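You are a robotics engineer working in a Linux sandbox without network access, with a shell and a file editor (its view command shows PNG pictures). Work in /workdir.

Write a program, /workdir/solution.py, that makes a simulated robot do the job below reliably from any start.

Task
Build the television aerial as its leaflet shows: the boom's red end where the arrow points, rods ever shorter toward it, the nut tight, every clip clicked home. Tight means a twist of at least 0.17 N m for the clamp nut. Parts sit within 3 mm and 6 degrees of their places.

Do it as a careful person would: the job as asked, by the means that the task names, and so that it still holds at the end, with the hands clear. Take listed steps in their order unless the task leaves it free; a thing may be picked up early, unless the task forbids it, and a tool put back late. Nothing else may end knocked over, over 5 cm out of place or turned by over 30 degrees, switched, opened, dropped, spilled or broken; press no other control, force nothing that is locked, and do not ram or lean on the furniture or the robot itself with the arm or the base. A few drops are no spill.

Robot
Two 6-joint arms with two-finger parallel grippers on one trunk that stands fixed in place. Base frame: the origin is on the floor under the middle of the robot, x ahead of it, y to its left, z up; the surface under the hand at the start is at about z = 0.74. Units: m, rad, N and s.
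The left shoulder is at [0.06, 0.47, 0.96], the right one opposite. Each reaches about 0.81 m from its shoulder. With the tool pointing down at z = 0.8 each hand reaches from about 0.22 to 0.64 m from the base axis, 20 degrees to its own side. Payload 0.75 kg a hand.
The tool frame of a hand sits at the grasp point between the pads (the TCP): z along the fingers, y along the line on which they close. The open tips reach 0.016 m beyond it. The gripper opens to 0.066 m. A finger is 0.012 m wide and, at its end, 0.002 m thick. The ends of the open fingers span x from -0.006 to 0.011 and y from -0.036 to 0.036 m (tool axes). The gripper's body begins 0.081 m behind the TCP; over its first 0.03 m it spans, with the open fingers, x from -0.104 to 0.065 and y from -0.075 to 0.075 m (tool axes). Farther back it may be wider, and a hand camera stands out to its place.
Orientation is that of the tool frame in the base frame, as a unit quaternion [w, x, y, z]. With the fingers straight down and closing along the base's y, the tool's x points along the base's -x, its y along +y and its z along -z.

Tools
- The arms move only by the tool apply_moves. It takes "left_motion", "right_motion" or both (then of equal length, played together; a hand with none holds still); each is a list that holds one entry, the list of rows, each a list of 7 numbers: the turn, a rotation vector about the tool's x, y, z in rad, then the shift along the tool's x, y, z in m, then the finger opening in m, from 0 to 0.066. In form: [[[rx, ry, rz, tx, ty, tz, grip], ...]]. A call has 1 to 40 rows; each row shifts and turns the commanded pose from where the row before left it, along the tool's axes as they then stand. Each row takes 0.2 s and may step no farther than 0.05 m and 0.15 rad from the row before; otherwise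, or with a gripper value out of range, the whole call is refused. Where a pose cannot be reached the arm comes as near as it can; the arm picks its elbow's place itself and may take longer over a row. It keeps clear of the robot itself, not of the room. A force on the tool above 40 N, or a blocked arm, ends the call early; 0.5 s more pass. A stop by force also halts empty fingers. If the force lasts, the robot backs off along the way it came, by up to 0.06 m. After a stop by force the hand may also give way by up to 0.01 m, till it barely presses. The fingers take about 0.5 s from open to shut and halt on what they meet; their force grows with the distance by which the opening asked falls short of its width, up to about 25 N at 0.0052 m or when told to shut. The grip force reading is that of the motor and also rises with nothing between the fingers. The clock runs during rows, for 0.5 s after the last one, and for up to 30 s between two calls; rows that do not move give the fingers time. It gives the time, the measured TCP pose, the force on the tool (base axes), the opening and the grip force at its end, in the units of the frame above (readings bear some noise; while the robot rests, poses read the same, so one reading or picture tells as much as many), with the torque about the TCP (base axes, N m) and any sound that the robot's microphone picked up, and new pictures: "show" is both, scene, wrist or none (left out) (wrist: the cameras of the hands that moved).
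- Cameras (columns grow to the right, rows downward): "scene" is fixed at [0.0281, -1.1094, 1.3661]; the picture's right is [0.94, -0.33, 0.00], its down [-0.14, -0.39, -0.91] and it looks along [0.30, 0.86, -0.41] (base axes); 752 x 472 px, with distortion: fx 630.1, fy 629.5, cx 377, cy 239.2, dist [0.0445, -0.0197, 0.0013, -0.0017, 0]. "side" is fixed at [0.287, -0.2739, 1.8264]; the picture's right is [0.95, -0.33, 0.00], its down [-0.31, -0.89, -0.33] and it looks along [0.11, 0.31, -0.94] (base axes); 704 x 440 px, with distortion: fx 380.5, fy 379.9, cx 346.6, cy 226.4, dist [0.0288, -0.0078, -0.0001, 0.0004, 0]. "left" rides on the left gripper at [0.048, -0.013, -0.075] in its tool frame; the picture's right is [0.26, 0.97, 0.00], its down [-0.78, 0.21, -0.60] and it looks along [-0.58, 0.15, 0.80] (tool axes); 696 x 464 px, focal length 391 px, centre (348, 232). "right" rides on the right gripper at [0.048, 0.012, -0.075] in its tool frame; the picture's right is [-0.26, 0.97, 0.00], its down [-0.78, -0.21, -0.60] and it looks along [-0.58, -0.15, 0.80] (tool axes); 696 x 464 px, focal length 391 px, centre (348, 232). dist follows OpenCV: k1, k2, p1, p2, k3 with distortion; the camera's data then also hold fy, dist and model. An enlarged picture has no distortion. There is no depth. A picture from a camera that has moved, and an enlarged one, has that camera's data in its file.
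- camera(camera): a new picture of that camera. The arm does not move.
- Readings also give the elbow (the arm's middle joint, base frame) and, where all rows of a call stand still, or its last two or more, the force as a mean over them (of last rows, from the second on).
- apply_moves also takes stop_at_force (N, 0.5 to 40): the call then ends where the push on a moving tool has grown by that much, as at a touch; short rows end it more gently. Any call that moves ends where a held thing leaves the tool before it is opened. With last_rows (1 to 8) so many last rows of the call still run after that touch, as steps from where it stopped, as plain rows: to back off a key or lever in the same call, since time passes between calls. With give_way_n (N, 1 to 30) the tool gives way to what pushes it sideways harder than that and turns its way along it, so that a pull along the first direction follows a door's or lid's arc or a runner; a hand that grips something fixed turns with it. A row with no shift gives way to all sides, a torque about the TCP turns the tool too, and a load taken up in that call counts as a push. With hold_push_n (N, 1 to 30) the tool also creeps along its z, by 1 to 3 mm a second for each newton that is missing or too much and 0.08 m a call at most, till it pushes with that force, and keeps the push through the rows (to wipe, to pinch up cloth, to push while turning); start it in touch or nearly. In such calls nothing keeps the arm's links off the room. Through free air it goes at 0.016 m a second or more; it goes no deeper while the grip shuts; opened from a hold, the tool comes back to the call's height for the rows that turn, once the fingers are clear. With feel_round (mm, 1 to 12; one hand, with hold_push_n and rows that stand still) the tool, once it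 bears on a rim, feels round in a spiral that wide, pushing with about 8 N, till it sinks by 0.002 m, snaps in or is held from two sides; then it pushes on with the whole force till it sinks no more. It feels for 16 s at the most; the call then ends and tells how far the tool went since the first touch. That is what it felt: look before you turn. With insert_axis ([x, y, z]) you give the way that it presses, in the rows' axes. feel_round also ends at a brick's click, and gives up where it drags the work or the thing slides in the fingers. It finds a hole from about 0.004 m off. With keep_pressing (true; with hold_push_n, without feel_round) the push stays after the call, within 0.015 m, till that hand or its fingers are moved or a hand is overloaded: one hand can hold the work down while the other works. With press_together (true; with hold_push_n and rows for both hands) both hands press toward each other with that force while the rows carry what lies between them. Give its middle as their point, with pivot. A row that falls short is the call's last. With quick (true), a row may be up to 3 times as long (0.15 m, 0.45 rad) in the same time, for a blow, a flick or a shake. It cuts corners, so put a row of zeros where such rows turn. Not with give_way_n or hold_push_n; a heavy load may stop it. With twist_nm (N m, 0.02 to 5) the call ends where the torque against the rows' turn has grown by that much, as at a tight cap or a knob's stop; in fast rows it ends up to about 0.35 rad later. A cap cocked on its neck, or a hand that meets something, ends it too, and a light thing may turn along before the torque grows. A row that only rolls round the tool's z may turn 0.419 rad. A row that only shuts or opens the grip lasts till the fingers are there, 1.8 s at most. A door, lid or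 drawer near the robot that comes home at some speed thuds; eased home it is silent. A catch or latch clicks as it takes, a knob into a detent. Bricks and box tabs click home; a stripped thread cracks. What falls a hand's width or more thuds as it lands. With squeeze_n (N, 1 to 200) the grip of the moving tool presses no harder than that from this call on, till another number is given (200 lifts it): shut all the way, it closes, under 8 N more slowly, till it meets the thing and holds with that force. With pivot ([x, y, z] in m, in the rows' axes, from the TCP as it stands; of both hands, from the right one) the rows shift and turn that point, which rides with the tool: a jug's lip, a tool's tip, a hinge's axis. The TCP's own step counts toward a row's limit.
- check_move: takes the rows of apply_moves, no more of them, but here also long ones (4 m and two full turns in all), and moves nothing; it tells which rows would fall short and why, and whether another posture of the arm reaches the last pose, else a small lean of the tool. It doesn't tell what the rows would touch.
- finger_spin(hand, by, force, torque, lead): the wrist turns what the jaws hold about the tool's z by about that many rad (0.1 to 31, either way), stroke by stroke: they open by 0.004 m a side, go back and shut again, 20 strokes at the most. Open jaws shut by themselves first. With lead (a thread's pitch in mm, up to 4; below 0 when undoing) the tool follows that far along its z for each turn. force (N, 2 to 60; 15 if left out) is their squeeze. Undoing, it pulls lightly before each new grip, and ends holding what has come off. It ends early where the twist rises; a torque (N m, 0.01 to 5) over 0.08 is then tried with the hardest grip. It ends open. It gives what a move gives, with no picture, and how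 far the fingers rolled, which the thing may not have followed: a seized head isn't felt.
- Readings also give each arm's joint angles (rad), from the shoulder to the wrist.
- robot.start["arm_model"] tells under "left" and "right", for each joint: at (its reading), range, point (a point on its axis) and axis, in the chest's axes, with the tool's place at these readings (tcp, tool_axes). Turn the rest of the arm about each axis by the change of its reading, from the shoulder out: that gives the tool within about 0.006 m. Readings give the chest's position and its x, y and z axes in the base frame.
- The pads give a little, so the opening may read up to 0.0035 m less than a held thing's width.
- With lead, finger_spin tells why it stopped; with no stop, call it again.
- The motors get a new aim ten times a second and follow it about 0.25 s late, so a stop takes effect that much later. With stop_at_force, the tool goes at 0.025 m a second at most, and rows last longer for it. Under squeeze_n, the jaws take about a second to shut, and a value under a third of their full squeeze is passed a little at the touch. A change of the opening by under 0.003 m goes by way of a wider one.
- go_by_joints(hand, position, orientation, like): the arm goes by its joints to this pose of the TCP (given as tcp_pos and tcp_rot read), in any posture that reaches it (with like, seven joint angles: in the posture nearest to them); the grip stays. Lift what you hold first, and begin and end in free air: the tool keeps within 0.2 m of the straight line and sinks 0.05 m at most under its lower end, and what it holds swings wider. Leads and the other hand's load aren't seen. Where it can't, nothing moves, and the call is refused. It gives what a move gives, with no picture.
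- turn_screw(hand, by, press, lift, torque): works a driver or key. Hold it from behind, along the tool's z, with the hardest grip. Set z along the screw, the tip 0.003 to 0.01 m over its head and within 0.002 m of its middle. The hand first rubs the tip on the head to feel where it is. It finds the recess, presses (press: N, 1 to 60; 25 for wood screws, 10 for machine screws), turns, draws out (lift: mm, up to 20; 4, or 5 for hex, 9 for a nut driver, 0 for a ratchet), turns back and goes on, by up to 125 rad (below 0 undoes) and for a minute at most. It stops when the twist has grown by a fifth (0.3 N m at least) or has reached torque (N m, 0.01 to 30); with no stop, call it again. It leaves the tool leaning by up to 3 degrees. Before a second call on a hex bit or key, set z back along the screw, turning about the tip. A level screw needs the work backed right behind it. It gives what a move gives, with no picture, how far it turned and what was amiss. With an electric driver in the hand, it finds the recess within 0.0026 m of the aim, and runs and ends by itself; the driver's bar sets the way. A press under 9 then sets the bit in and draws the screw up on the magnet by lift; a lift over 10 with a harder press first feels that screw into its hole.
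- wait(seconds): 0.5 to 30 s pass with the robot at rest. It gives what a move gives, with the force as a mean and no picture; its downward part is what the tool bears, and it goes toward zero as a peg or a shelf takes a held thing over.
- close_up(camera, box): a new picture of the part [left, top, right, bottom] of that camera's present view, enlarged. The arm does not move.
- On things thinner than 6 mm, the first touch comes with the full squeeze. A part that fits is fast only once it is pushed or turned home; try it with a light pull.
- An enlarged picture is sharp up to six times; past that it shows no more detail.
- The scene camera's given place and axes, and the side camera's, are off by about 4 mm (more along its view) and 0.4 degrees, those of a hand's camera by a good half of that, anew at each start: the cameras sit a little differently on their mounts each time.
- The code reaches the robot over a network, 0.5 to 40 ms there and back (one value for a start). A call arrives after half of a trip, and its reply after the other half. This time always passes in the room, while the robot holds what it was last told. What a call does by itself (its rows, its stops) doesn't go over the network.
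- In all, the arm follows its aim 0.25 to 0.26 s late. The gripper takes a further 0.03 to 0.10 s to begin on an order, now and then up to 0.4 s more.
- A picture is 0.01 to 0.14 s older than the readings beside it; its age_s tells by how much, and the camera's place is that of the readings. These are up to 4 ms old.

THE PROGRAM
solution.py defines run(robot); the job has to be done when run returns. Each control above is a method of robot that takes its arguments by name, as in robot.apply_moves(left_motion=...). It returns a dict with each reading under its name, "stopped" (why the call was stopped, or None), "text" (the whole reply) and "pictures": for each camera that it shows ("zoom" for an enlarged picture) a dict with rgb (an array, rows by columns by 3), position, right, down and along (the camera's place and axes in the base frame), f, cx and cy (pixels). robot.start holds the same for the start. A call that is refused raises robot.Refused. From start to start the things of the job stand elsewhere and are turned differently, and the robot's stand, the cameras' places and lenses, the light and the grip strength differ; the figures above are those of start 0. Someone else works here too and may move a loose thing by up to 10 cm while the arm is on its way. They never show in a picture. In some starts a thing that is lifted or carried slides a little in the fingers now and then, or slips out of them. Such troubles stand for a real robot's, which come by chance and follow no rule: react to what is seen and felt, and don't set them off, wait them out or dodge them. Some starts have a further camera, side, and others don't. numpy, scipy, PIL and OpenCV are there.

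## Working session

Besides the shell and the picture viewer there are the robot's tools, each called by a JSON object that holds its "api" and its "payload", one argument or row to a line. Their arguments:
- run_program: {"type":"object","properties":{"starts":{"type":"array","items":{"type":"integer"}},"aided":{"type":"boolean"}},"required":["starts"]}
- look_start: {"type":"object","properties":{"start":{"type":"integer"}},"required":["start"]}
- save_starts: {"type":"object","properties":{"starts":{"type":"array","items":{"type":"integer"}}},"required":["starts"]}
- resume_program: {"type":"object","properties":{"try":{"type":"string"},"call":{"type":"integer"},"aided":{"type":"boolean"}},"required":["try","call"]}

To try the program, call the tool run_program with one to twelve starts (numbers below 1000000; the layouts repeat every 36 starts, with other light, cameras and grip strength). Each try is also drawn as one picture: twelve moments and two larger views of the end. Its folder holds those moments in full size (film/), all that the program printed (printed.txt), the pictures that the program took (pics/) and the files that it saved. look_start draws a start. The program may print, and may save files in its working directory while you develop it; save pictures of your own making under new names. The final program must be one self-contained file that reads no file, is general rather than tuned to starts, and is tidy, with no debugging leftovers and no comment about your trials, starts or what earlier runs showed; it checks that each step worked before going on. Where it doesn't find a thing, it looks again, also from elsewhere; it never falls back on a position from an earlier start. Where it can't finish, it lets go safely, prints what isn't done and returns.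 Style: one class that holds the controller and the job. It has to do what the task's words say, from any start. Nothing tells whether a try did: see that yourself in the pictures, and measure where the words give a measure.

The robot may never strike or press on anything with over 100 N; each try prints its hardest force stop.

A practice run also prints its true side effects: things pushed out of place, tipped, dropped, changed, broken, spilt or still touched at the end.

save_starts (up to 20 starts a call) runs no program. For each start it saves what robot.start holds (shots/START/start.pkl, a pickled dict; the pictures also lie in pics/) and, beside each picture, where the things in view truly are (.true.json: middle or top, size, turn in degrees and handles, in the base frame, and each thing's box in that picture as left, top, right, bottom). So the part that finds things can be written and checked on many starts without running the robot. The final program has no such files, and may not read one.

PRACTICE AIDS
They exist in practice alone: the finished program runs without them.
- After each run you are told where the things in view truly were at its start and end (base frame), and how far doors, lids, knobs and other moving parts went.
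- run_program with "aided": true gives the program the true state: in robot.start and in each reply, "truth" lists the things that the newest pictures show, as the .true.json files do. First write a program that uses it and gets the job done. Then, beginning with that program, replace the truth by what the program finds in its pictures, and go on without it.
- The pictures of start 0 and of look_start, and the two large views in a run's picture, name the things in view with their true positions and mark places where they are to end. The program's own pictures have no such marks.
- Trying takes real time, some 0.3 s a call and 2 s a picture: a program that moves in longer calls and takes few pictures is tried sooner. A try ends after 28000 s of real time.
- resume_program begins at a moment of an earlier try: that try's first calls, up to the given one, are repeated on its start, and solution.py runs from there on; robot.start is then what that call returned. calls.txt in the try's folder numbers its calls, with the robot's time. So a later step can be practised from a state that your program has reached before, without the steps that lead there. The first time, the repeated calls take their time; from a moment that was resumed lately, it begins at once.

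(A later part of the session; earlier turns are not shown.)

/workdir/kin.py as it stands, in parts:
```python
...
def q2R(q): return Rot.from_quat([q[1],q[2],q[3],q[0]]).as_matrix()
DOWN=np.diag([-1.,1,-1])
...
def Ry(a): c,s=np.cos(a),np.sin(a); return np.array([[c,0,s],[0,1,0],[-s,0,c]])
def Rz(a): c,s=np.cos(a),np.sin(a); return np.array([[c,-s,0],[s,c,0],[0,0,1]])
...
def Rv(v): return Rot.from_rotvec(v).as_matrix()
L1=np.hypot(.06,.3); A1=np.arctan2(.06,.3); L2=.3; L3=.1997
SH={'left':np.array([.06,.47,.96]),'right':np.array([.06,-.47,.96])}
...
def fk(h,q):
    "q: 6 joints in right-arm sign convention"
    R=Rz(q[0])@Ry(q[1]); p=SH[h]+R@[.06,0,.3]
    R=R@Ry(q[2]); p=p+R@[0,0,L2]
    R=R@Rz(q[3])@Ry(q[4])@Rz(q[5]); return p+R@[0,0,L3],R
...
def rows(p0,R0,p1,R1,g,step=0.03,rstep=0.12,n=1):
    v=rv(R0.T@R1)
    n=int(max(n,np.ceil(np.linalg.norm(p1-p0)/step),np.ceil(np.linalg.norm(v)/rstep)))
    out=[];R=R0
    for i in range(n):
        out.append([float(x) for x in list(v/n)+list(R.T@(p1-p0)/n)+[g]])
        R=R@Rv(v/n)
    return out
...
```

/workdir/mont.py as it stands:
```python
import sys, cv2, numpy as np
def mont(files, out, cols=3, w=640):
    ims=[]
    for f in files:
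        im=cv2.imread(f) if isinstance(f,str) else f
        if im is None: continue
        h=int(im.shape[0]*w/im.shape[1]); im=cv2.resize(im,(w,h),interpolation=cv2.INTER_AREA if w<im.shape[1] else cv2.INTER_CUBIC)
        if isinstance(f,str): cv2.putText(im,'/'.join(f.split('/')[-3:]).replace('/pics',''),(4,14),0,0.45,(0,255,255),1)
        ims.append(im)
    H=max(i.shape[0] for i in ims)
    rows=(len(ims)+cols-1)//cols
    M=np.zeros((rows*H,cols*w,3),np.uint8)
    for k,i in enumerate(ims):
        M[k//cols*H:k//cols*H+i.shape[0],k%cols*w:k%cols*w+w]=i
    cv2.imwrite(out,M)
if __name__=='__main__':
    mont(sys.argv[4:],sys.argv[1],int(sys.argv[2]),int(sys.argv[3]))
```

```bash
cd /workdir; cat $(ls -d runs/* | tail -1)/printed.txt
```

```text
/workdir/runs/005_start0
2.5 2.01 [ 450. -250.  850.] e [1.1 3.4 6.8] [ 0.6 -0.2 -0.1] dq [  2.4  -8.4 -11.7   7.7  11.6   0.6] F [2.4, 2.1, 5.3]
3.2 0.59 [ 450. -250.  850.] e [0.9 3.3 6.2] [ 0.7 -0.3  0. ] dq [ 2.1 -9.6 -7.2  8.6  5.7 -2.2] F [2.1, 2.0, 3.7]
3.9 0.62 [ 450. -250.  850.] e [0.8 3.2 6. ] [ 0.7 -0.3  0. ] dq [ 2.  -9.7 -6.3  8.6  4.9 -2.3] F [0.6, 2.4, 4.3]
4.6 0.61 [ 450. -250.  851.] e [0.7 3.2 4.4] [ 0.6 -0.2  0. ] dq [ 2.4 -5.7 -7.   7.8  4.3 -1.4] F [2.9, 1.6, 4.0]
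5.3 0.62 [ 450. -250.  852.] e [0.7 3.  3.3] [ 0.6 -0.2  0. ] dq [ 2.1 -4.2 -5.4  7.8  1.2 -1.8] F [0.3, 1.3, 1.4]
6.0 1.38 [ 450. -250.  853.] e [0.6 2.9 2.2] [ 0.6 -0.2  0. ] dq [ 2.  -2.8 -3.6  7.8 -2.  -1.9] F [-2.9, -0.6, 0.0]
6.8 0.60 [ 450. -250.  854.] e [-0.3  2.3  1.5] [0.5 0.1 0. ] dq [ 1.3 -1.2 -3.7  9.1  2.7 -3.2] F [-2.4, -0.9, 0.4]
7.5 0.68 [ 450. -250.  855.] e [-1.   1.8  0.3] [0.5 0.2 0. ] dq [ 0.6 -0.7  0.1 10.3  0.2 -4.4] F [-5.9, -3.3, -1.1]
8.2 0.65 [ 450. -250.  856.] e [-1.1  1.7 -0.6] [0.3 0.3 0. ] dq [ 0.9  1.9 -1.   9.4  1.4 -3.7] F [-3.1, -0.8, -1.2]
8.9 0.66 [ 450. -250.  857.] e [-1.4  1.3 -1.7] [0.2 0.5 0. ] dq [ 0.8  4.  -0.3  8.5  1.3 -3.4] F [-5.3, -2.6, -1.6]
9.6 0.72 [ 450. -250.  858.] e [-1.6  1.2 -2.5] [0.2 0.5 0. ] dq [ 0.8  4.6  1.7  8.5 -1.3 -3.4] F [-2.5, -0.7, -2.7]
10.3 0.72 [ 450. -250.  857.] e [-1.6  1.2 -1.5] [0.2 0.5 0. ] dq [ 0.8  3.   0.6  8.5  1.4 -3.4] F [0.4, 0.5, 0.3]
11.0 0.71 [ 450. -250.  856.] e [-1.5  1.2 -0.4] [0.2 0.5 0. ] dq [ 0.7  1.5 -1.   8.5  4.5 -3.5] F [0.8, -0.2, -0.1]
11.8 1.37 [ 450. -250.  855.] e [-1.2  1.4  0.6] [0.3 0.3 0. ] dq [ 0.4 -0.7 -1.1  9.4  4.1 -4.2] F [2.3, 1.0, 2.3]
12.5 0.65 [ 450. -250.  854.] e [-0.9  1.5  1.6] [0.3 0.3 0. ] dq [ 0.3 -1.4 -3.7  9.4  7.4 -4.3] F [-0.6, 0.5, 1.1]
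13.2 0.66 [ 450. -250.  853.] e [-0.9  1.5  2.5] [0.3 0.3 0. ] dq [ 0.3 -2.9 -4.6  9.4  9.8 -4.3] F [0.8, 0.2, 1.8]
13.9 0.64 [ 450. -250.  852.] e [-0.5  1.8  3.5] [0.5 0.2 0. ] dq [ 0.1 -4.7 -5.4 10.3  9.6 -5. ] F [3.9, 2.0, 2.9]
14.6 0.67 [ 450. -250.  851.] e [-0.2  2.   4.4] [0.5 0.1 0. ] dq [ 0.6 -6.1 -6.3  9.1 10.3 -3.9] F [3.0, 1.4, 2.7]
15.3 0.65 [ 450. -250.  850.] e [0.3 2.2 5. ] [ 0.5 -0.1  0. ] dq [ 1.3 -7.6 -6.1  6.9  8.  -2.1] F [4.3, 2.1, 3.3]
16.0 0.68 [ 450. -250.  849.] e [0.2 2.2 5.8] [ 0.5 -0.1  0. ] dq [ 1.4 -9.2 -6.4  6.9 10.  -2. ] F [2.1, 1.8, 2.8]
16.8 0.73 [ 450. -250.  848.] e [0.7 2.4 6.7] [ 0.6 -0.2  0. ] dq [  0.9 -10.7  -7.3   7.8   9.6  -3. ] F [1.5, 2.6, 4.1]
17.5 1.60 [ 450. -250.  847.] e [0.8 2.5 7.4] [ 0.7 -0.3  0. ] dq [  0.6 -13.1  -5.9   8.7   7.9  -3.7] F [2.4, 0.9, 4.5]
18.2 0.78 [ 450. -250.  846.] e [1.  2.6 7.6] [ 0.7 -0.3  0. ] dq [  0.6 -12.8  -7.1   8.7   8.8  -3.7] F [1.9, 0.4, 4.6]
18.9 0.77 [ 450. -250.  848.] e [0.9 2.5 5.4] [ 0.7 -0.3  0. ] dq [ 0.5 -9.5 -4.3  8.7  2.7 -3.8] F [-2.5, -0.3, 2.1]
19.6 0.81 [ 450. -250.  850.] e [0.6 2.3 3.3] [ 0.6 -0.2  0. ] dq [ 0.8 -5.5 -3.2  7.8  0.3 -3.1] F [-2.9, -0.7, -0.1]
20.3 0.77 [ 450. -250.  852.] e [0.1 1.8 1.3] [ 0.5 -0.1  0. ] dq [ 0.7 -2.6 -0.5  6.9 -2.6 -2.7] F [-2.3, -0.9, -0.5]
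21.1 0.73 [ 450. -250.  854.] e [-0.7  1.5 -0.7] [0.5 0.2 0. ] dq [-0.3  1.3  0.5 10.3 -2.2 -5.4] F [-2.9, -1.1, -0.1]

21.8 0.67 [ 450. -250.  854.] e [-0.7  1.5 -0.7] [0.5 0.2 0. ] dq [-0.3  1.3  0.5 10.3 -2.2 -5.4] F [-2.2, -1.9, -1.2]
22.5 1.57 [ 450. -250.  854.] e [-0.7  1.5 -0.6] [0.5 0.2 0. ] dq [-0.3  1.1  0.4 10.3 -2.  -5.4] F [-1.9, -1.8, -0.3]
23.2 0.79 [ 451. -250.  854.] e [-2.2  1.3 -0.3] [0.2 0.3 0. ] dq [ 2.1 -1.3  3.4  7.4  1.2 -1.6] F [-9.1, -4.0, -1.8]
23.9 0.71 [ 452. -250.  854.] e [-2.   1.9  0.7] [0.5 0.2 0. ] dq [ 1.9 -3.7  3.7 10.3 -0.4 -3.1] F [-9.7, -4.8, -1.2]
24.6 0.72 [ 453. -250.  854.] e [-2.   2.   1.5] [0.5 0.1 0. ] dq [ 2.5 -5.9  4.4  9.1 -0.7 -1.9] F [-9.7, -5.4, -0.8]
25.3 0.75 [ 454. -250.  854.] e [-2.   1.8  2.6] [0.5 0.1 0. ] dq [ 2.1 -7.9  3.7  9.1  2.  -2.3] F [-10.6, -5.2, -1.7]
26.1 0.76 [ 455. -250.  854.] e [-2.7  1.9  2.9] [0.6 0.1 0. ] dq [  2.3 -10.6   7.2  11.1   0.3  -3.1] F [-10.4, -4.2, -0.9]
26.8 0.75 [ 456. -250.  854.] e [-2.2  2.1  3.4] [ 0.5 -0.1  0. ] dq [  3.8 -11.3   6.5   6.9  -0.9   0.5] F [-12.5, -6.1, -0.4]
27.5 0.67 [ 457. -250.  854.] e [-1.9  2.2  3.9] [ 0.5 -0.1  0. ] dq [  3.6 -11.2   4.5   6.9   1.1   0.3] F [-12.3, -4.7, 0.2]
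28.2 1.58 [ 458. -250.  854.] e [-1.9  1.6  3.5] [ 0.5 -0.1  0.1] dq [  2.5 -11.4   6.4   6.9  -0.6  -2.8] F [-11.2, -6.3, 0.0]
28.9 0.76 [ 457. -250.  854.] e [-0.8  1.6  3.6] [ 0.5 -0.1  0. ] dq [ 1.3 -8.8  1.5  6.9  1.7 -2. ] F [-10.2, -5.7, -0.6]
29.6 0.68 [ 456. -250.  854.] e [0.3 1.7 3.6] [ 0.5 -0.1  0. ] dq [ 0.3 -5.8 -3.6  6.9  3.8 -3. ] F [-3.5, -1.8, 1.3]
30.4 0.69 [ 455. -250.  854.] e [1.2 1.6 3.5] [ 0.5 -0.1  0.1] dq [-0.9 -3.5 -7.2  6.9  5.1 -6.2] F [0.6, 0.1, 1.9]
31.1 0.68 [ 454. -250.  854.] e [2.1 1.6 3.4] [0.5 0.  0.1] dq [ -2.3  -0.1 -12.7   8.    9.   -8.1] F [4.8, 0.6, 2.1]
31.8 0.74 [ 453. -250.  854.] e [0.9 0.6 1.2] [0.3 0.3 0.1] dq [-3.4  2.5 -8.9  9.3  8.7 -9.9] F [5.7, 2.6, 1.8]
32.5 0.68 [ 452. -250.  854.] e [ 0.5 -0.1 -0.2] [0.2 0.5 0.1] dq [ -4.    4.4  -6.7   8.4   7.4 -10.1] F [6.8, 3.4, 1.6]
33.2 1.71 [ 451. -250.  854.] e [ 0.2  0.  -1.4] [0.2 0.6 0.1] dq [ -3.9   6.7  -6.1   9.6   6.2 -10.6] F [7.1, 3.0, 0.7]
33.9 0.75 [ 450. -250.  854.] e [-0.2 -0.1 -2.6] [0.1 0.7 0.1] dq [-3.4  9.1 -5.6  8.7  6.  -9.7] F [8.1, 3.7, 0.3]
34.6 0.85 [ 449. -250.  854.] e [ 0.4  0.3 -2.7] [0.1 0.7 0.1] dq [-3.3 11.3 -9.   8.7  7.2 -9.6] F [6.7, 3.0, -0.6]
35.4 0.76 [ 448. -250.  854.] e [-0.1 -0.4 -3.7] [0.  0.9 0.1] dq [ -4.2  13.3  -8.5   9.    9.2 -10.6] F [8.6, 4.8, -0.7]
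36.1 0.88 [ 447. -250.  854.] e [-0.8  0.2 -4.5] [-0.1  1.   0.1] dq [-1.9 15.3 -8.8  8.2 10.2 -8. ] F [10.5, 5.8, -1.7]
36.8 0.72 [ 446. -250.  854.] e [-0.9  0.4 -5.6] [-0.2  1.   0.1] dq [-0.6 17.7 -8.7  6.2  8.7 -5.8] F [11.2, 6.0, -2.0]
37.5 0.78 [ 448. -250.  854.] e [-3.2  0.3 -5.8] [-0.2  1.1  0.1] dq [ 1.3 13.2 -0.2  7.3  6.4 -4.4] F [2.9, 2.0, -2.4]
38.2 1.74 [ 450. -250.  854.] e [-5.   0.4 -5.6] [-0.2  1.   0.1] dq [ 3.9  7.5  8.7  6.2  1.4 -1.2] F [-4.4, -2.6, -4.0]
38.9 0.87 [ 452. -250.  854.] e [-3.4  1.4 -2.5] [0.1 0.7 0. ] dq [ 3.   3.   4.5  8.8  2.  -1.3] F [-6.9, -3.3, -3.3]
39.6 0.70 [ 454. -250.  854.] e [-2.9  1.2 -0.6] [0.2 0.3 0. ] dq [ 2.6 -2.7  7.   7.4 -1.  -1. ] F [-9.3, -3.0, -1.1]

40.4 0.70 [ 454. -250.  854.] e [-2.7  1.3 -0.4] [0.3 0.3 0. ] dq [ 1.8 -3.   6.7  9.4 -1.4 -2.8] F [-8.1, -4.6, -2.1]
41.1 0.75 [ 454. -250.  854.] e [-2.5  1.3 -0.3] [0.3 0.3 0. ] dq [ 1.6 -2.6  5.7  9.4 -0.8 -3. ] F [-8.2, -4.1, -1.5]
41.8 0.80 [ 454. -249.  854.] e [-2.3  0.4  0. ] [0.3 0.3 0. ] dq [-0.3 -3.9  6.7  9.4 -0.5 -4.9] F [-9.4, -5.1, -2.5]
42.5 0.76 [ 454. -248.  854.] e [-2.1 -0.5  0.2] [0.3 0.3 0. ] dq [-2.3 -5.   7.9  9.4 -0.6 -6.9] F [-7.7, -5.0, -0.6]
43.2 0.74 [ 454. -247.  854.] e [-1.  -0.6  1.9] [0.3 0.2 0.1] dq [-3.2 -6.1  3.3  8.2  3.4 -9.2] F [-9.5, -5.3, -1.7]
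43.9 1.64 [ 454. -246.  854.] e [-1.3 -0.7  2. ] [0.3 0.2 0.1] dq [-3.1 -7.2  4.8  8.2  3.  -9.1] F [-6.3, -3.6, -0.8]
44.6 0.81 [ 454. -245.  854.] e [-1.4 -0.9  2.3] [0.3 0.2 0.1] dq [-3.4 -8.2  5.4  8.2  3.3 -9.3] F [-8.5, -5.3, -0.9]
45.4 0.74 [ 454. -244.  854.] e [-2.4 -0.2  2.1] [0.3 0.2 0.1] dq [-0.9 -9.4  8.2  8.2  1.7 -6.9] F [-9.7, -6.7, 0.3]
46.1 0.76 [ 454. -243.  854.] e [-2.5 -0.7  2.2] [0.3 0.2 0.1] dq [ -1.8 -10.5   9.8   8.2   1.2  -7.7] F [-9.6, -6.1, -0.6]
46.8 0.71 [ 454. -242.  854.] e [-2.5 -1.1  2.5] [0.3 0.1 0.1] dq [ -2.1 -12.6  12.3   7.1  -0.9  -7.5] F [-9.2, -6.9, -0.3]
47.5 0.80 [ 454. -243.  854.] e [-1.3  0.5  3.6] [ 0.5 -0.1  0.1] dq [ -0.2 -11.6   6.3   6.8  -0.5  -5.5] F [-10.9, -7.2, -0.8]
48.2 0.76 [ 454. -244.  854.] e [-1.2  1.6  3.6] [ 0.5 -0.1  0.1] dq [ 1.8 -9.7  3.1  6.8  0.9 -3.5] F [-5.7, -3.8, 0.2]
48.9 0.68 [ 454. -245.  854.] e [-1.   2.4  3.6] [ 0.5 -0.1  0.1] dq [ 3.1 -8.1  0.3  6.8  2.1 -2.2] F [-3.5, -1.3, 0.7]
49.6 1.55 [ 454. -246.  854.] e [-0.6  2.7  3.5] [ 0.5 -0.1  0. ] dq [ 3.2 -6.5 -2.1  6.8  2.9 -0.1] F [1.1, 1.0, 2.2]
50.4 0.65 [ 454. -247.  854.] e [-0.6  3.6  3.4] [0.5 0.  0. ] dq [ 4.5 -4.1 -5.9  7.9  6.   0.7] F [1.5, 1.1, 2.2]
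51.1 0.66 [ 454. -248.  854.] e [0.  3.3 3.4] [0.5 0.  0. ] dq [ 3.3 -3.  -7.8  7.9  6.8 -0.5] F [3.1, 3.2, 3.2]
51.8 0.65 [ 454. -249.  854.] e [-1.   2.6  1.8] [0.3 0.2 0. ] dq [ 2.9 -1.4 -4.4  8.2  6.4 -1. ] F [5.8, 4.5, 2.2]
52.5 0.69 [ 454. -250.  854.] e [-1.   3.5  1.6] [0.3 0.2 0. ] dq [ 4.7  0.2 -6.4  8.2  6.8  0.7] F [4.3, 2.2, 2.8]
53.2 0.73 [ 454. -251.  854.] e [-1.3  3.1  0.7] [0.3 0.3 0.1] dq [ 3.8  1.3 -4.9  9.3  5.9 -2.7] F [5.6, 2.9, 2.4]
53.9 0.78 [ 454. -252.  854.] e [-1.3  2.7  0.3] [0.3 0.5 0.1] dq [ 2.6  2.4 -5.2 10.4  6.9 -4.5] F [6.4, 5.0, 1.8]
54.7 0.84 [ 454. -253.  854.] e [-1.3  3.4  0.2] [0.3 0.5 0.1] dq [ 4.   3.5 -6.8 10.4  7.4 -3.1] F [7.3, 4.1, 1.4]
55.4 1.70 [ 454. -254.  854.] e [-1.4  3.8 -0.3] [0.2 0.5 0.1] dq [ 5.6  5.2 -7.7  8.4  7.6 -0.5] F [7.4, 4.2, 1.1]
56.1 0.72 [ 454. -252.  854.] e [-1.5  1.7 -0.4] [0.2 0.5 0.1] dq [ 1.6  2.2 -2.2  8.4  5.1 -4.5] F [5.4, 3.1, 0.9]
56.8 0.84 [ 454. -250.  854.] e [-1.5 -0.3 -0.4] [0.2 0.5 0.1] dq [-2.2 -0.6  2.6  8.4  3.1 -8.3] F [0.9, -0.2, 0.7]
57.5 0.72 [ 454. -248.  854.] e [-1.8 -1.4 -0.1] [0.2 0.5 0.1] dq [ -4.   -3.4   6.3   8.4   2.2 -10.1] F [-6.9, -4.5, -0.7]
58.2 0.80 [ 454. -246.  854.] e [-1.7 -1.1  0.5] [0.3 0.3 0.1] dq [ -3.9  -5.3   7.3   9.3   0.3 -10.4] F [-8.4, -5.5, -1.0]

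59.0 0.73 [ 454. -246.  854.] e [-2.2  0.3  0.8] [0.1 0.5 0.2] dq [ 0.5 -2.9  2.   6.4  6.9 -6.6] F [-5.3, -1.8, 1.0]
59.7 0.74 [ 454. -246.  854.] e [-1.2  1.1  0.8] [0.1 0.5 0.2] dq [ 0.9  0.8 -4.3  6.4  9.6 -6.1] F [-0.2, 0.3, 1.5]
60.4 1.69 [ 454. -246.  854.] e [-0.2  2.   0.2] [0.1 0.2 0.1] dq [ 2.5  3.5 -6.7  4.1  5.8 -1.5] F [6.2, 4.0, 1.4]
61.1 0.78 [ 454. -246.  854.] e [-0.6  2.2 -0.5] [-0.   0.5  0.2] dq [ 3.2  6.4 -9.2  4.2  9.8 -2.6] F [6.4, 3.7, 1.3]
61.8 0.74 [ 454. -246.  854.] e [ 0.1  1.  -0.5] [0.6 0.5 0.2] dq [ -3.8   3.9  -4.5  14.6   3.2 -14.9] F [4.9, 2.8, 0.7]
62.5 0.79 [ 454. -246.  854.] e [-0.3  0.1 -0.2] [0.7 0.3 0.1] dq [ -5.4  -0.5   1.9  15.6  -1.6 -15.1] F [-5.0, -3.3, -0.6]
63.2 0.77 [ 454. -246.  854.] e [-1.4 -0.2 -0.1] [0.7 0.5 0. ] dq [ -5.2  -2.9   5.6  16.5  -1.4 -13.4] F [-9.1, -5.5, -2.1]
64.0 0.82 [ 454. -246.  854.] e [-1.2 -1.   1.1] [ 0.7  0.5 -0.1] dq [ -7.   -5.6   5.5  16.4   1.2 -12.9] F [-9.9, -5.8, -1.3]
64.7 0.71 [ 454. -246.  854.] e [-1.3 -0.3  1.3] [ 0.9  0.2 -0.1] dq [ -6.2  -8.4   9.5  18.1  -5.6 -12.9] F [-6.5, -6.1, -1.1]
65.4 0.82 [ 454. -246.  854.] e [-0.4  0.1  3.2] [ 0.8 -0.1 -0.2] dq [ -4.3 -11.1   6.8  12.6  -4.6  -6.3] F [-11.4, -7.1, -0.6]
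66.1 1.52 [ 454. -246.  854.] e [-0.7  0.7  2.9] [ 0.3 -0.  -0.3] dq [-0.2 -7.1  1.2  5.9  2.9  2.9] F [-5.2, -2.5, 1.3]
66.8 0.79 [ 454. -246.  854.] e [0.4 1.9 2.9] [ 0.5 -0.1  0.2] dq [ 0.6 -4.2 -3.8  6.8  2.3 -6.7] F [2.4, 2.1, 3.1]

67.5 0.73 [ 454. -246.  854.] e [-0.7  1.7  3.1] [ 0.5 -0.2  0.3] dq [ 1.8 -8.6  3.   5.7 -1.8 -6.9] F [-11.1, -5.0, -1.3]
68.2 0.71 [ 454. -246.  854.] e [-0.7  1.9  3.5] [ 0.5 -0.3  0.3] dq [ 2.6 -9.9  3.8  4.6 -3.  -5.5] F [-9.0, -5.0, -0.3]
69.0 0.79 [ 454. -246.  854.] e [-1.   1.2  3.6] [ 0.3 -0.5  0.2] dq [  2.8 -12.3   7.6   1.5  -5.2  -1.9] F [-10.6, -5.7, -0.1]
69.7 0.75 [ 454. -246.  854.] e [-1.4  1.6  2.8] [ 0.6 -0.   0.2] dq [ 0.8 -8.5  4.2  9.7 -0.5 -7.6] F [-12.3, -5.8, 0.3]
70.4 0.83 [ 454. -246.  854.] e [-0.1  2.5  3. ] [0.8 0.2 0.3] dq [ -1.3  -3.2  -5.6  15.7   5.7 -14.3] F [2.2, 2.8, 2.6]
71.1 0.83 [ 454. -246.  854.] e [1.  1.5 0.8] [0.8 0.2 0.3] dq [ -4.4   1.6  -5.6  15.8   1.  -17.8] F [6.1, 3.2, 2.4]
71.8 1.67 [ 454. -246.  854.] e [-0.2  0.7 -1.8] [0.5 0.7 0.2] dq [ -4.1   7.3  -5.6  14.5   5.  -14.9] F [8.4, 4.1, 0.7]
72.5 0.74 [ 454. -246.  854.] e [ 0.3  0.4 -2.3] [0.3 0.9 0.2] dq [ -5.3  11.5 -11.   14.8  10.6 -16.4] F [8.4, 4.3, 1.4]
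73.2 0.72 [ 454. -246.  854.] e [-0.7 -0.4 -5.9] [0.1 1.  0.2] dq [ -4.7  15.7  -4.7  12.2   3.6 -14.7] F [10.9, 4.9, -1.7]
74.0 0.72 [ 454. -246.  854.] e [-1.2  0.  -7.6] [0.1 1.5 0.2] dq [ -5.1  21.8  -8.8  17.    8.5 -17.6] F [11.8, 5.8, -2.5]
74.7 0.70 [ 454. -246.  854.] e [-2.8  0.  -8.6] [0.1 1.  0.1] dq [-1.6 15.6  6.  12.3 -6.9 -9.8] F [0.6, 0.5, -4.7]
75.4 0.73 [ 454. -246.  854.] e [-4.1  0.1 -7.3] [-0.   1.   0.1] dq [ 0.8 10.9  9.2 10.2 -4.4 -6.3] F [-4.6, -1.2, -3.9]

76.1 0.75 [ 454. -246.  854.] e [-3.2  0.3 -6.8] [-0.   0.9 -0.2] dq [ 0.6 11.6  6.1  9.  -3.7  0.1] F [-3.7, -2.7, -4.3]
76.8 0.78 [ 454. -246.  854.] e [-3.   1.  -5.3] [0.1 1.  0.1] dq [ 0.6 11.1  1.2 12.   2.5 -7.3] F [-6.2, -3.4, -3.6]
77.5 1.64 [ 454. -246.  854.] e [-2.8  0.9 -5.1] [ 0.1  1.  -0.3] dq [ 0.2 11.1  0.3 11.9  3.4  0.3] F [4.3, 2.7, -1.8]
78.3 0.70 [ 454. -246.  854.] e [-2.7  0.8 -5. ] [ 0.1  1.  -0.1] dq [-0.1 11.1 -0.  11.8  3.8 -3.8] F [3.8, 2.4, -2.1]
79.0 0.68 [ 454. -246.  854.] e [-2.6  0.8 -5. ] [-0.   0.9  0.1] dq [ 1.  10.9  0.4  8.8  2.8 -5.3] F [5.2, 2.1, -1.3]
79.7 0.72 [ 454. -246.  854.] e [-2.5  0.8 -4.9] [-0.   0.9  0.2] dq [ 0.8 10.9 -0.1  8.8  3.2 -7.5] F [4.7, 2.7, -1.1]
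80.4 0.69 [ 454. -246.  854.] e [-2.6  1.1 -4.8] [0.1 0.9 0.7] dq [  0.8  10.4   0.4  10.9   2.2 -16.5] F [-2.6, -1.1, -2.6]
81.1 0.74 [ 454. -246.  854.] e [-2.6  0.7 -4.7] [0.1 0.9 0.5] dq [ -0.    9.6   1.4  11.    2.  -13.4] F [5.4, 2.6, -1.4]
81.8 0.76 [ 454. -246.  854.] e [-2.6  1.  -4.6] [0.2 0.9 0.3] dq [ -0.3   9.3   1.6  13.    1.1 -12.6] F [-2.4, 0.2, -3.0]
82.5 0.83 [ 454. -246.  854.] e [-1.9  1.1 -4.5] [0.2 0.8 0.1] dq [-0.4 10.   0.  12.   0.2 -8.3] F [5.7, 2.8, 0.4]
83.3 1.75 [ 454. -246.  854.] e [-2.   1.4 -4.4] [0.3 0.8 0. ] dq [-0.5  9.4  0.6 13.9 -0.8 -7.3] F [-1.5, -0.4, -2.3]
84.1 0.92 [ 454. -246.  854.] e [-1.6  0.8 -4.3] [ 0.2  0.7 -0.1] dq [-0.9  9.   0.9 10.8 -1.4 -4.1] F [-0.4, 0.0, -1.5]

1.7169997692108154
0.9374585151672363
0.948065996170044
1.3349058628082275
```

```bash
cd /workdir; sed -i 's/^L1=np.hypot(.06,.3); A1=np.arctan2(.06,.3); L2=.3; L3=.1997/L1=np.hypot(.05955,.3); A1=np.arctan2(.05955,.3); L2=.3; L3=.19974/; s/R@\[.06,0,.3\]/R@[.05955,0,.3]/' kin.py; python3 kin.py | head -3
cat > dev.py <<'EOF'
import pickle,time,json
from kin import *
np.set_printoptions(precision=1,suppress=True,linewidth=200)
class Dev:
    def __init__(s,robot):
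        s.robot=robot; s.r=robot.start; s.cmd={h:(np.array(s.r[h+'_tcp_pos']),q2R(s.r[h+'_tcp_rot'])) for h in SH}; s.g={h:.066 for h in SH}
        s.cam={}
        for h in SH:
            p,R=s.cmd[h]; c=s.r['pictures'].get(h)
            if c: s.cam[h]=(R.T@(c['position']-p),R.T@np.array([c['right'],c['down'],c['along']]).T)
        s.log=[]; s.f=open('log.txt','w')
    def say(s,*a): print(*a,file=s.f,flush=True)
    def pose(s,h): return np.array(s.r[h+'_tcp_pos']),q2R(s.r[h+'_tcp_rot'])
    def go(s,h,p,R,g=None,step=.04,n=1,**k):
        if g is not None: s.g[h]=g
        rr=rows(*s.cmd[h],np.array(p,float),R,s.g[h],step=step,rstep=.14,n=n)
        s.r=s.robot.apply_moves(**{h+'_motion':[rr]},**k); s.cmd[h]=(np.array(p,float),R)
        if s.r['stopped'] or 'reach' in s.r['text']:
            s.say('STOP',s.r['stopped'],[l for l in s.r['text'].split('\n') if 'reach' in l]); s.cmd[h]=s.pose(h)
        s.log.append(dict(h=h,cmd=(p,R),r={k:v for k,v in s.r.items() if k!='pictures'}))
        return s.r
    def view(s,h,t,d,yaw,lean,zoom=3,g=None):
        R=Rz(yaw)@Ry(-lean)@DOWN; c,Rc=s.cam[h]
        p=np.array(t)-R@(c+Rc[:,2]*d)
        s.go(h,p,R,g=g)
        s.robot.camera(camera=h)
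        if zoom: s.robot.close_up(camera=h,box=[348-348/zoom,232-232/zoom,348+348/zoom,232+232/zoom])
    def save(s): pickle.dump(s.log,open('log.pkl','wb'))
EOF
cat > solution.py <<'EOF'
import sys
sys.path.insert(0,'/workdir')
from dev import *
def run(robot):
    D=Dev(robot); T={t['name']:np.array(t['centre']) for t in robot.start['truth']}
    h='right'
    D.go('left',[.36,.35,1.0],DOWN)
    for n in ['washer','balun board','gain knob','dipole cover','clamp nut']:
        D.view(h,T[n],.16,.3,.35 if n=='clamp nut' else 0)
    D.view(h,[.57,-.33,.76],.16,0,.3)
    D.view(h,T['folded dipole'],.17,.6,.4,2.5)
    D.view(h,T['folded dipole'],.17,1.5,.0,2.5)
    D.go(h,[.42,-.1,.92],Rz(.8)@DOWN)
    D.view(h,[.45,-.04,.78],.21,.8,.2,2)
    D.view(h,[.45,-.04,.78],.21,0,.2,2)
    D.go(h,[.4,-.3,.95],DOWN)
    h='left'
    D.view(h,T['red director'],.15,0,.35)
    D.view(h,T['red director'],.15,-1.2,.35)
    D.go(h,[.45,.15,.92],Rz(-.7)@DOWN)
    D.view(h,T['aerial foot']+[0,0,.01],.21,-.7,.3,2)
    D.view(h,T['aerial foot']+[0,0,.01],.23,-1.5,.2,2)
    D.view(h,[.315,.2,.76],.17,0,0,2)
    D.view(h,[.315,.055,.76],.3,0,-.2,0)
    D.save()
EOF
```

```text
[-0.0001 -0.     -0.0001] [ 0.0003  0.002  -0.0014] [-0.0004 -0.0011  0.001   0.0011 -0.0016 -0.0017]
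[-0.0001 -0.0001  0.0001] [0.0002 0.0011 0.001 ] [ 0.0005  0.0002  0.0002 -0.001  -0.0008  0.0015]
[-0.0001  0.     -0.0002] [ 0.0016  0.0002 -0.0004] [ 0.0007 -0.0004 -0.0001 -0.0014 -0.0004  0.0004]
```

{"api": "run_program", "payload": {
  "starts": [0],
  "aided": true
}}

```text
start 0: the program ran to its end; ended at 33 s after 51 calls; force stops 0; side effects: none; picture: runs/006_start0/film.png
truly, at the start (base frame, m): aerial foot middle [0.565, 0.042, 0.784], turned 86.0 degrees; aerial boom middle [0.315, 0.055, 0.763], turned -88.0 degrees; washer middle [0.335, -0.278, 0.757], turned -90.0 degrees; balun board middle [0.313, -0.242, 0.756], turned -56.0 degrees; clamp nut middle [0.491, -0.288, 0.756], turned 9.0 degrees; gain knob middle [0.298, -0.356, 0.756], turned 52.0 degrees; brown director middle [0.512, 0.383, 0.758], turned 14.0 degrees; red director middle [0.377, 0.239, 0.75], turned 0.0 degrees; orange director middle [0.712, 0.349, 0.75], turned 117.0 degrees; yellow director middle [0.336, 0.475, 0.758], turned 174.0 degrees; green director middle [0.454, 0.423, 0.758], turned 10.0 degrees; blue director middle [0.676, 0.458, 0.75], turned 78.0 degrees; purple director middle [0.378, 0.398, 0.758], turned 0.0 degrees; grey director middle [0.585, 0.237, 0.75], turned -8.0 degrees; folded dipole middle [0.581, -0.12, 0.75], turned 85.0 degrees; dipole cover middle [0.368, -0.367, 0.758], turned -60.0 degrees
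truly, at the end (base frame, m): aerial foot middle [0.565, 0.042, 0.784], turned 86.0 degrees; aerial boom middle [0.308, 0.061, 0.763], turned -83.0 degrees; washer middle [0.335, -0.278, 0.757], turned -90.0 degrees; balun board middle [0.313, -0.242, 0.756], turned -56.0 degrees; clamp nut middle [0.491, -0.288, 0.756], turned 9.0 degrees; gain knob middle [0.298, -0.356, 0.756], turned 52.0 degrees; brown director middle [0.512, 0.383, 0.758], turned 14.0 degrees; red director middle [0.377, 0.239, 0.75], turned 0.0 degrees; orange director middle [0.712, 0.349, 0.75], turned 117.0 degrees; yellow director middle [0.336, 0.475, 0.758], turned 174.0 degrees; green director middle [0.454, 0.423, 0.758], turned 10.0 degrees; blue director middle [0.676, 0.458, 0.75], turned 78.0 degrees; purple director middle [0.378, 0.398, 0.758], turned 0.0 degrees; grey director middle [0.585, 0.237, 0.75], turned -8.0 degrees; folded dipole middle [0.581, -0.12, 0.75], turned 85.0 degrees; dipole cover middle [0.368, -0.367, 0.758], turned -60.0 degrees
```

```bash
cd /workdir; R=$(ls -d runs/* | tail -1); cat $R/log.txt; Z=($(ls $R/pics/*zoom.png)); python3 mont.py tmp/m.png 3 600 ${Z[@]:0:9};  python3 mont.py tmp/m2.png 3 600 ${Z[@]:9} $(ls $R/pics/*left.png | tail -1)
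```

```text
(no output)
```

View /workdir/tmp/m.png

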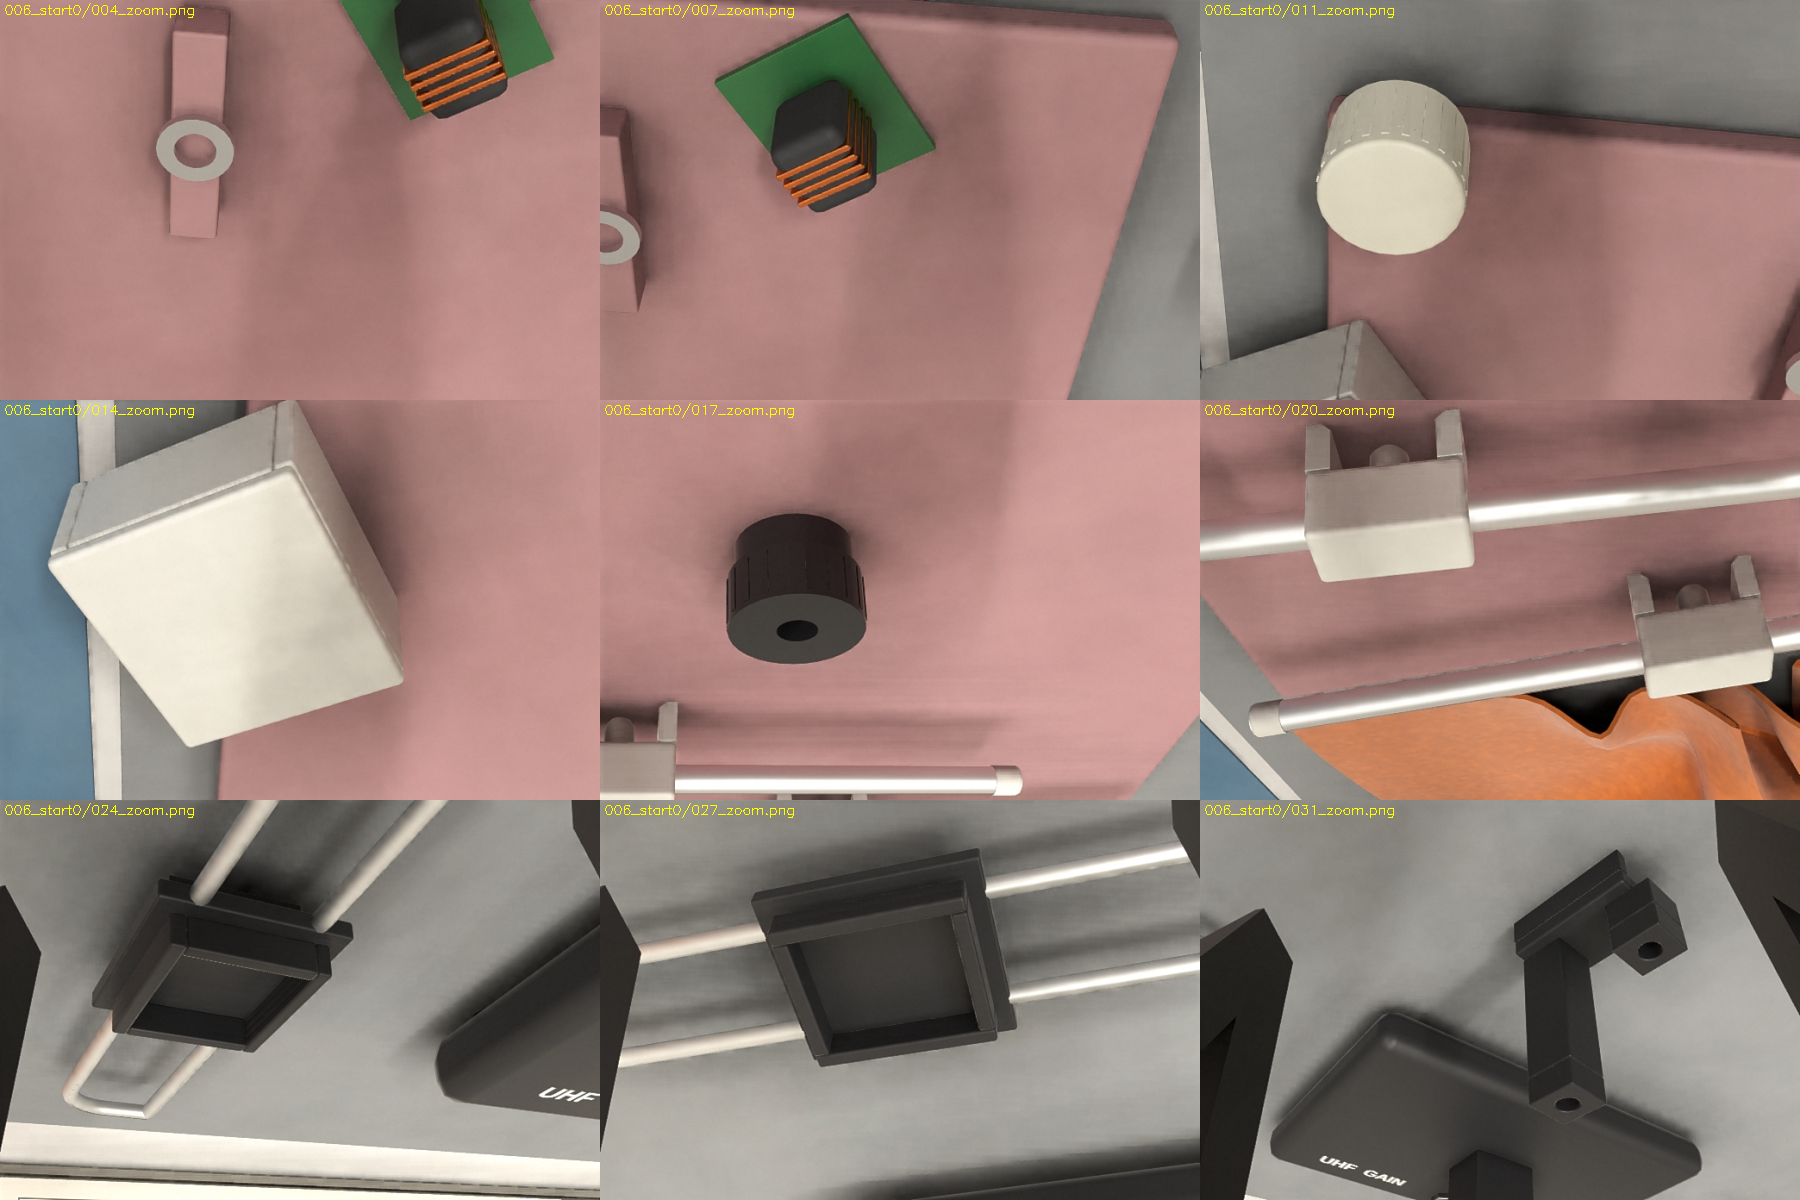

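View /workdir/tmp/m2.png

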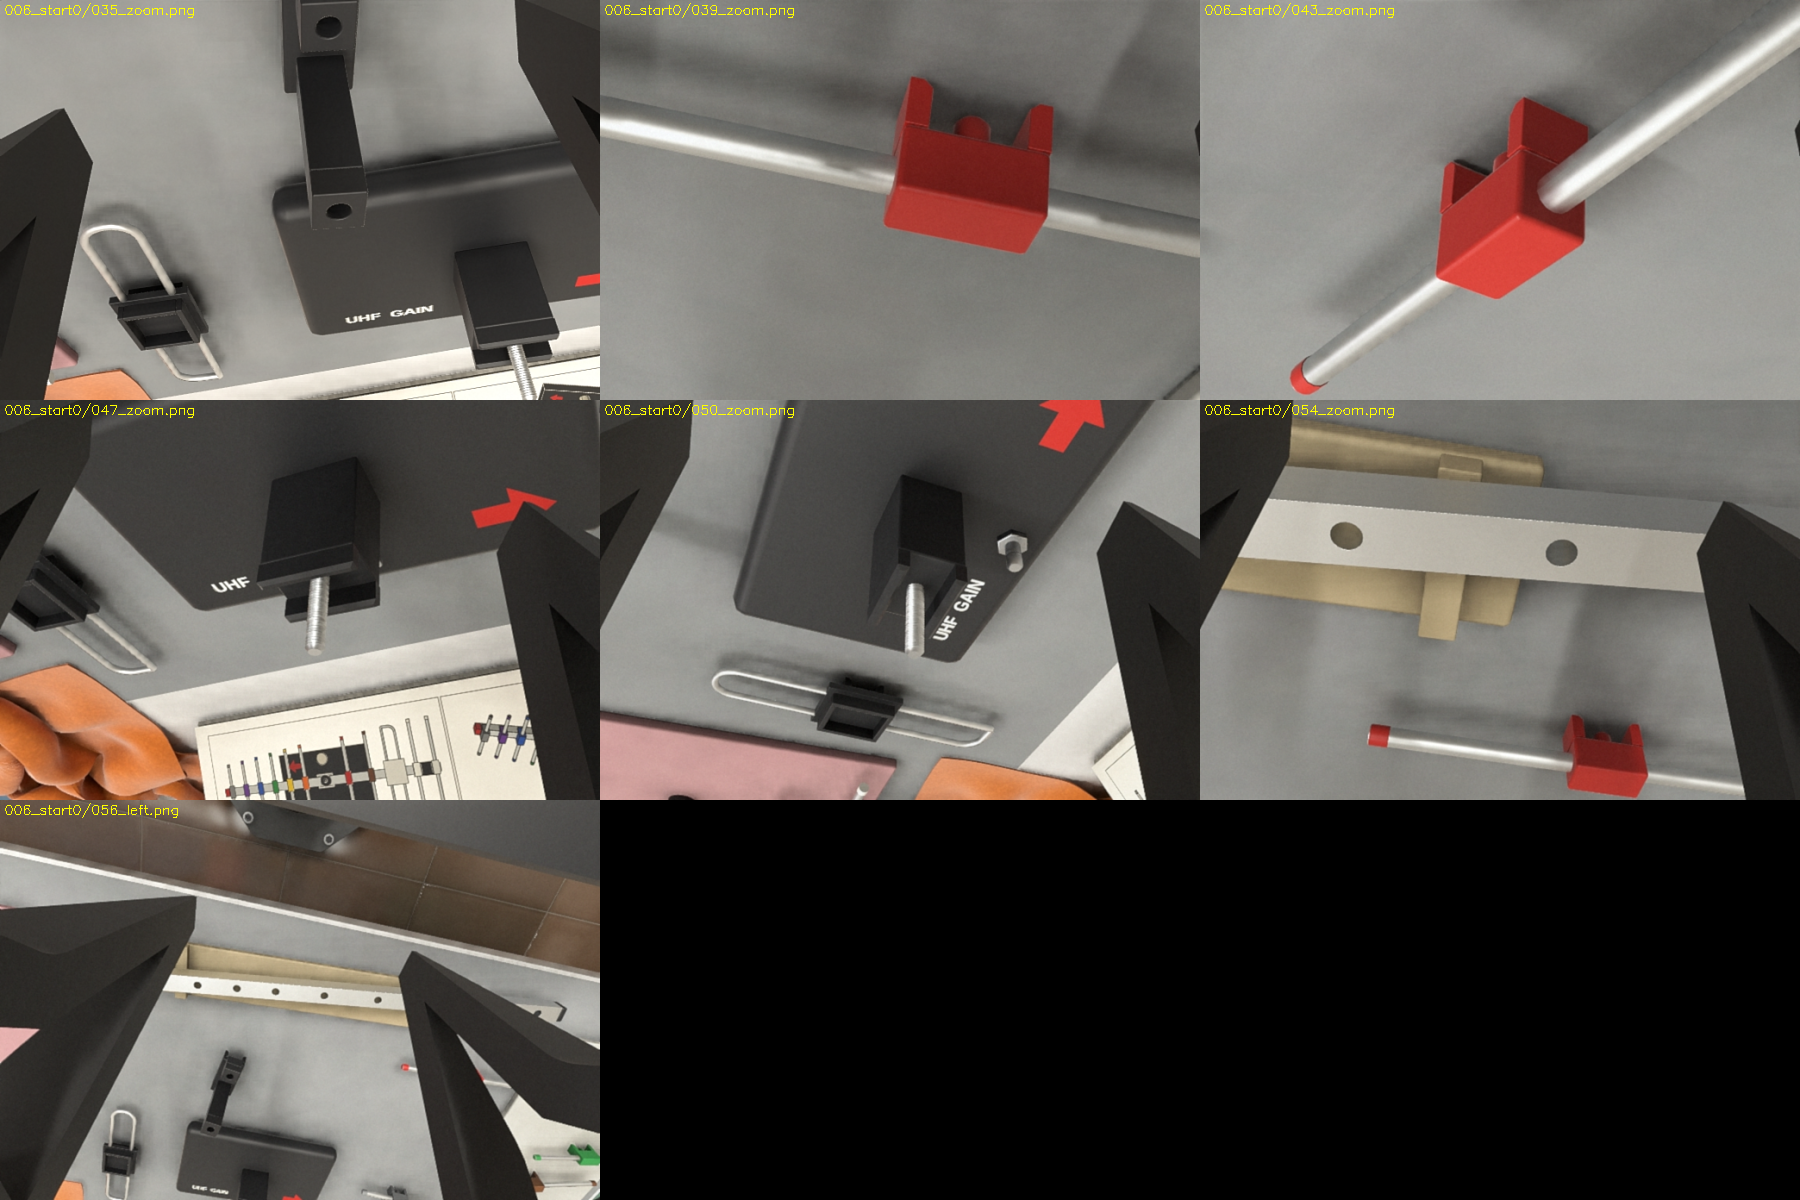

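```bash
cd /workdir
cat > solution.py <<'EOF'
import sys
sys.path.insert(0,'/workdir')
from dev import *
def run(robot):
    D=Dev(robot); rng=np.random.default_rng(1); M=np.diag([1.,-1,1])
    P=[]
    while len(P)<20:
        p=np.array([rng.uniform(.3,.62),rng.uniform(-.45,-.17),rng.uniform(.88,1.02)])
        az=np.arctan2(p[1]+.47,p[0]-.06)
        R=Rz(az)@Ry(-rng.uniform(-.3,.4))@Rx(rng.uniform(-.25,.25))@Rz(rng.uniform(-1.5,1.2))@DOWN
        if np.linalg.norm(p-R[:,2]*L3-SH['right'])<.59: P.append((p,R))
    P.sort(key=lambda a: rv(a[1]@DOWN)[2])
    p0,R0=np.array([.45,-.22,.92]),Rz(.4)@DOWN
    P.append((p0,R0))
    for d,w in [([0,.02,0],0),([0,-.02,0],0),([.02,0,0],0),([-.02,0,0],0),([0,0,0],.1),([0,0,0],-.1)]:
        P.append((p0+d,Rz(w)@R0,0)); P.append((p0,R0))
    for a in P:
        p,R=a[:2]
        tg={'right':(p,R),'left':(M@p,M@R@M)}
        n=max(len(rows(*D.cmd[h],*tg[h],0,.045,.14)) for h in SH)
        r=robot.apply_moves(**{h+'_motion':[rows(*D.cmd[h],*tg[h],0.,.045,.14,n)+[[0]*7]] for h in SH},show='wrist' if len(a)==2 else 'none')
        D.cmd=tg; D.log.append(dict(cmd=tg,r={k:v for k,v in r.items() if k!='truth'}))
        if r['stopped'] or 'reach' in r['text']: D.say(r['text'])
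    D.log.append(dict(cmd=None,r=robot.start))
    D.save()
EOF
```

```text
(no output)
```

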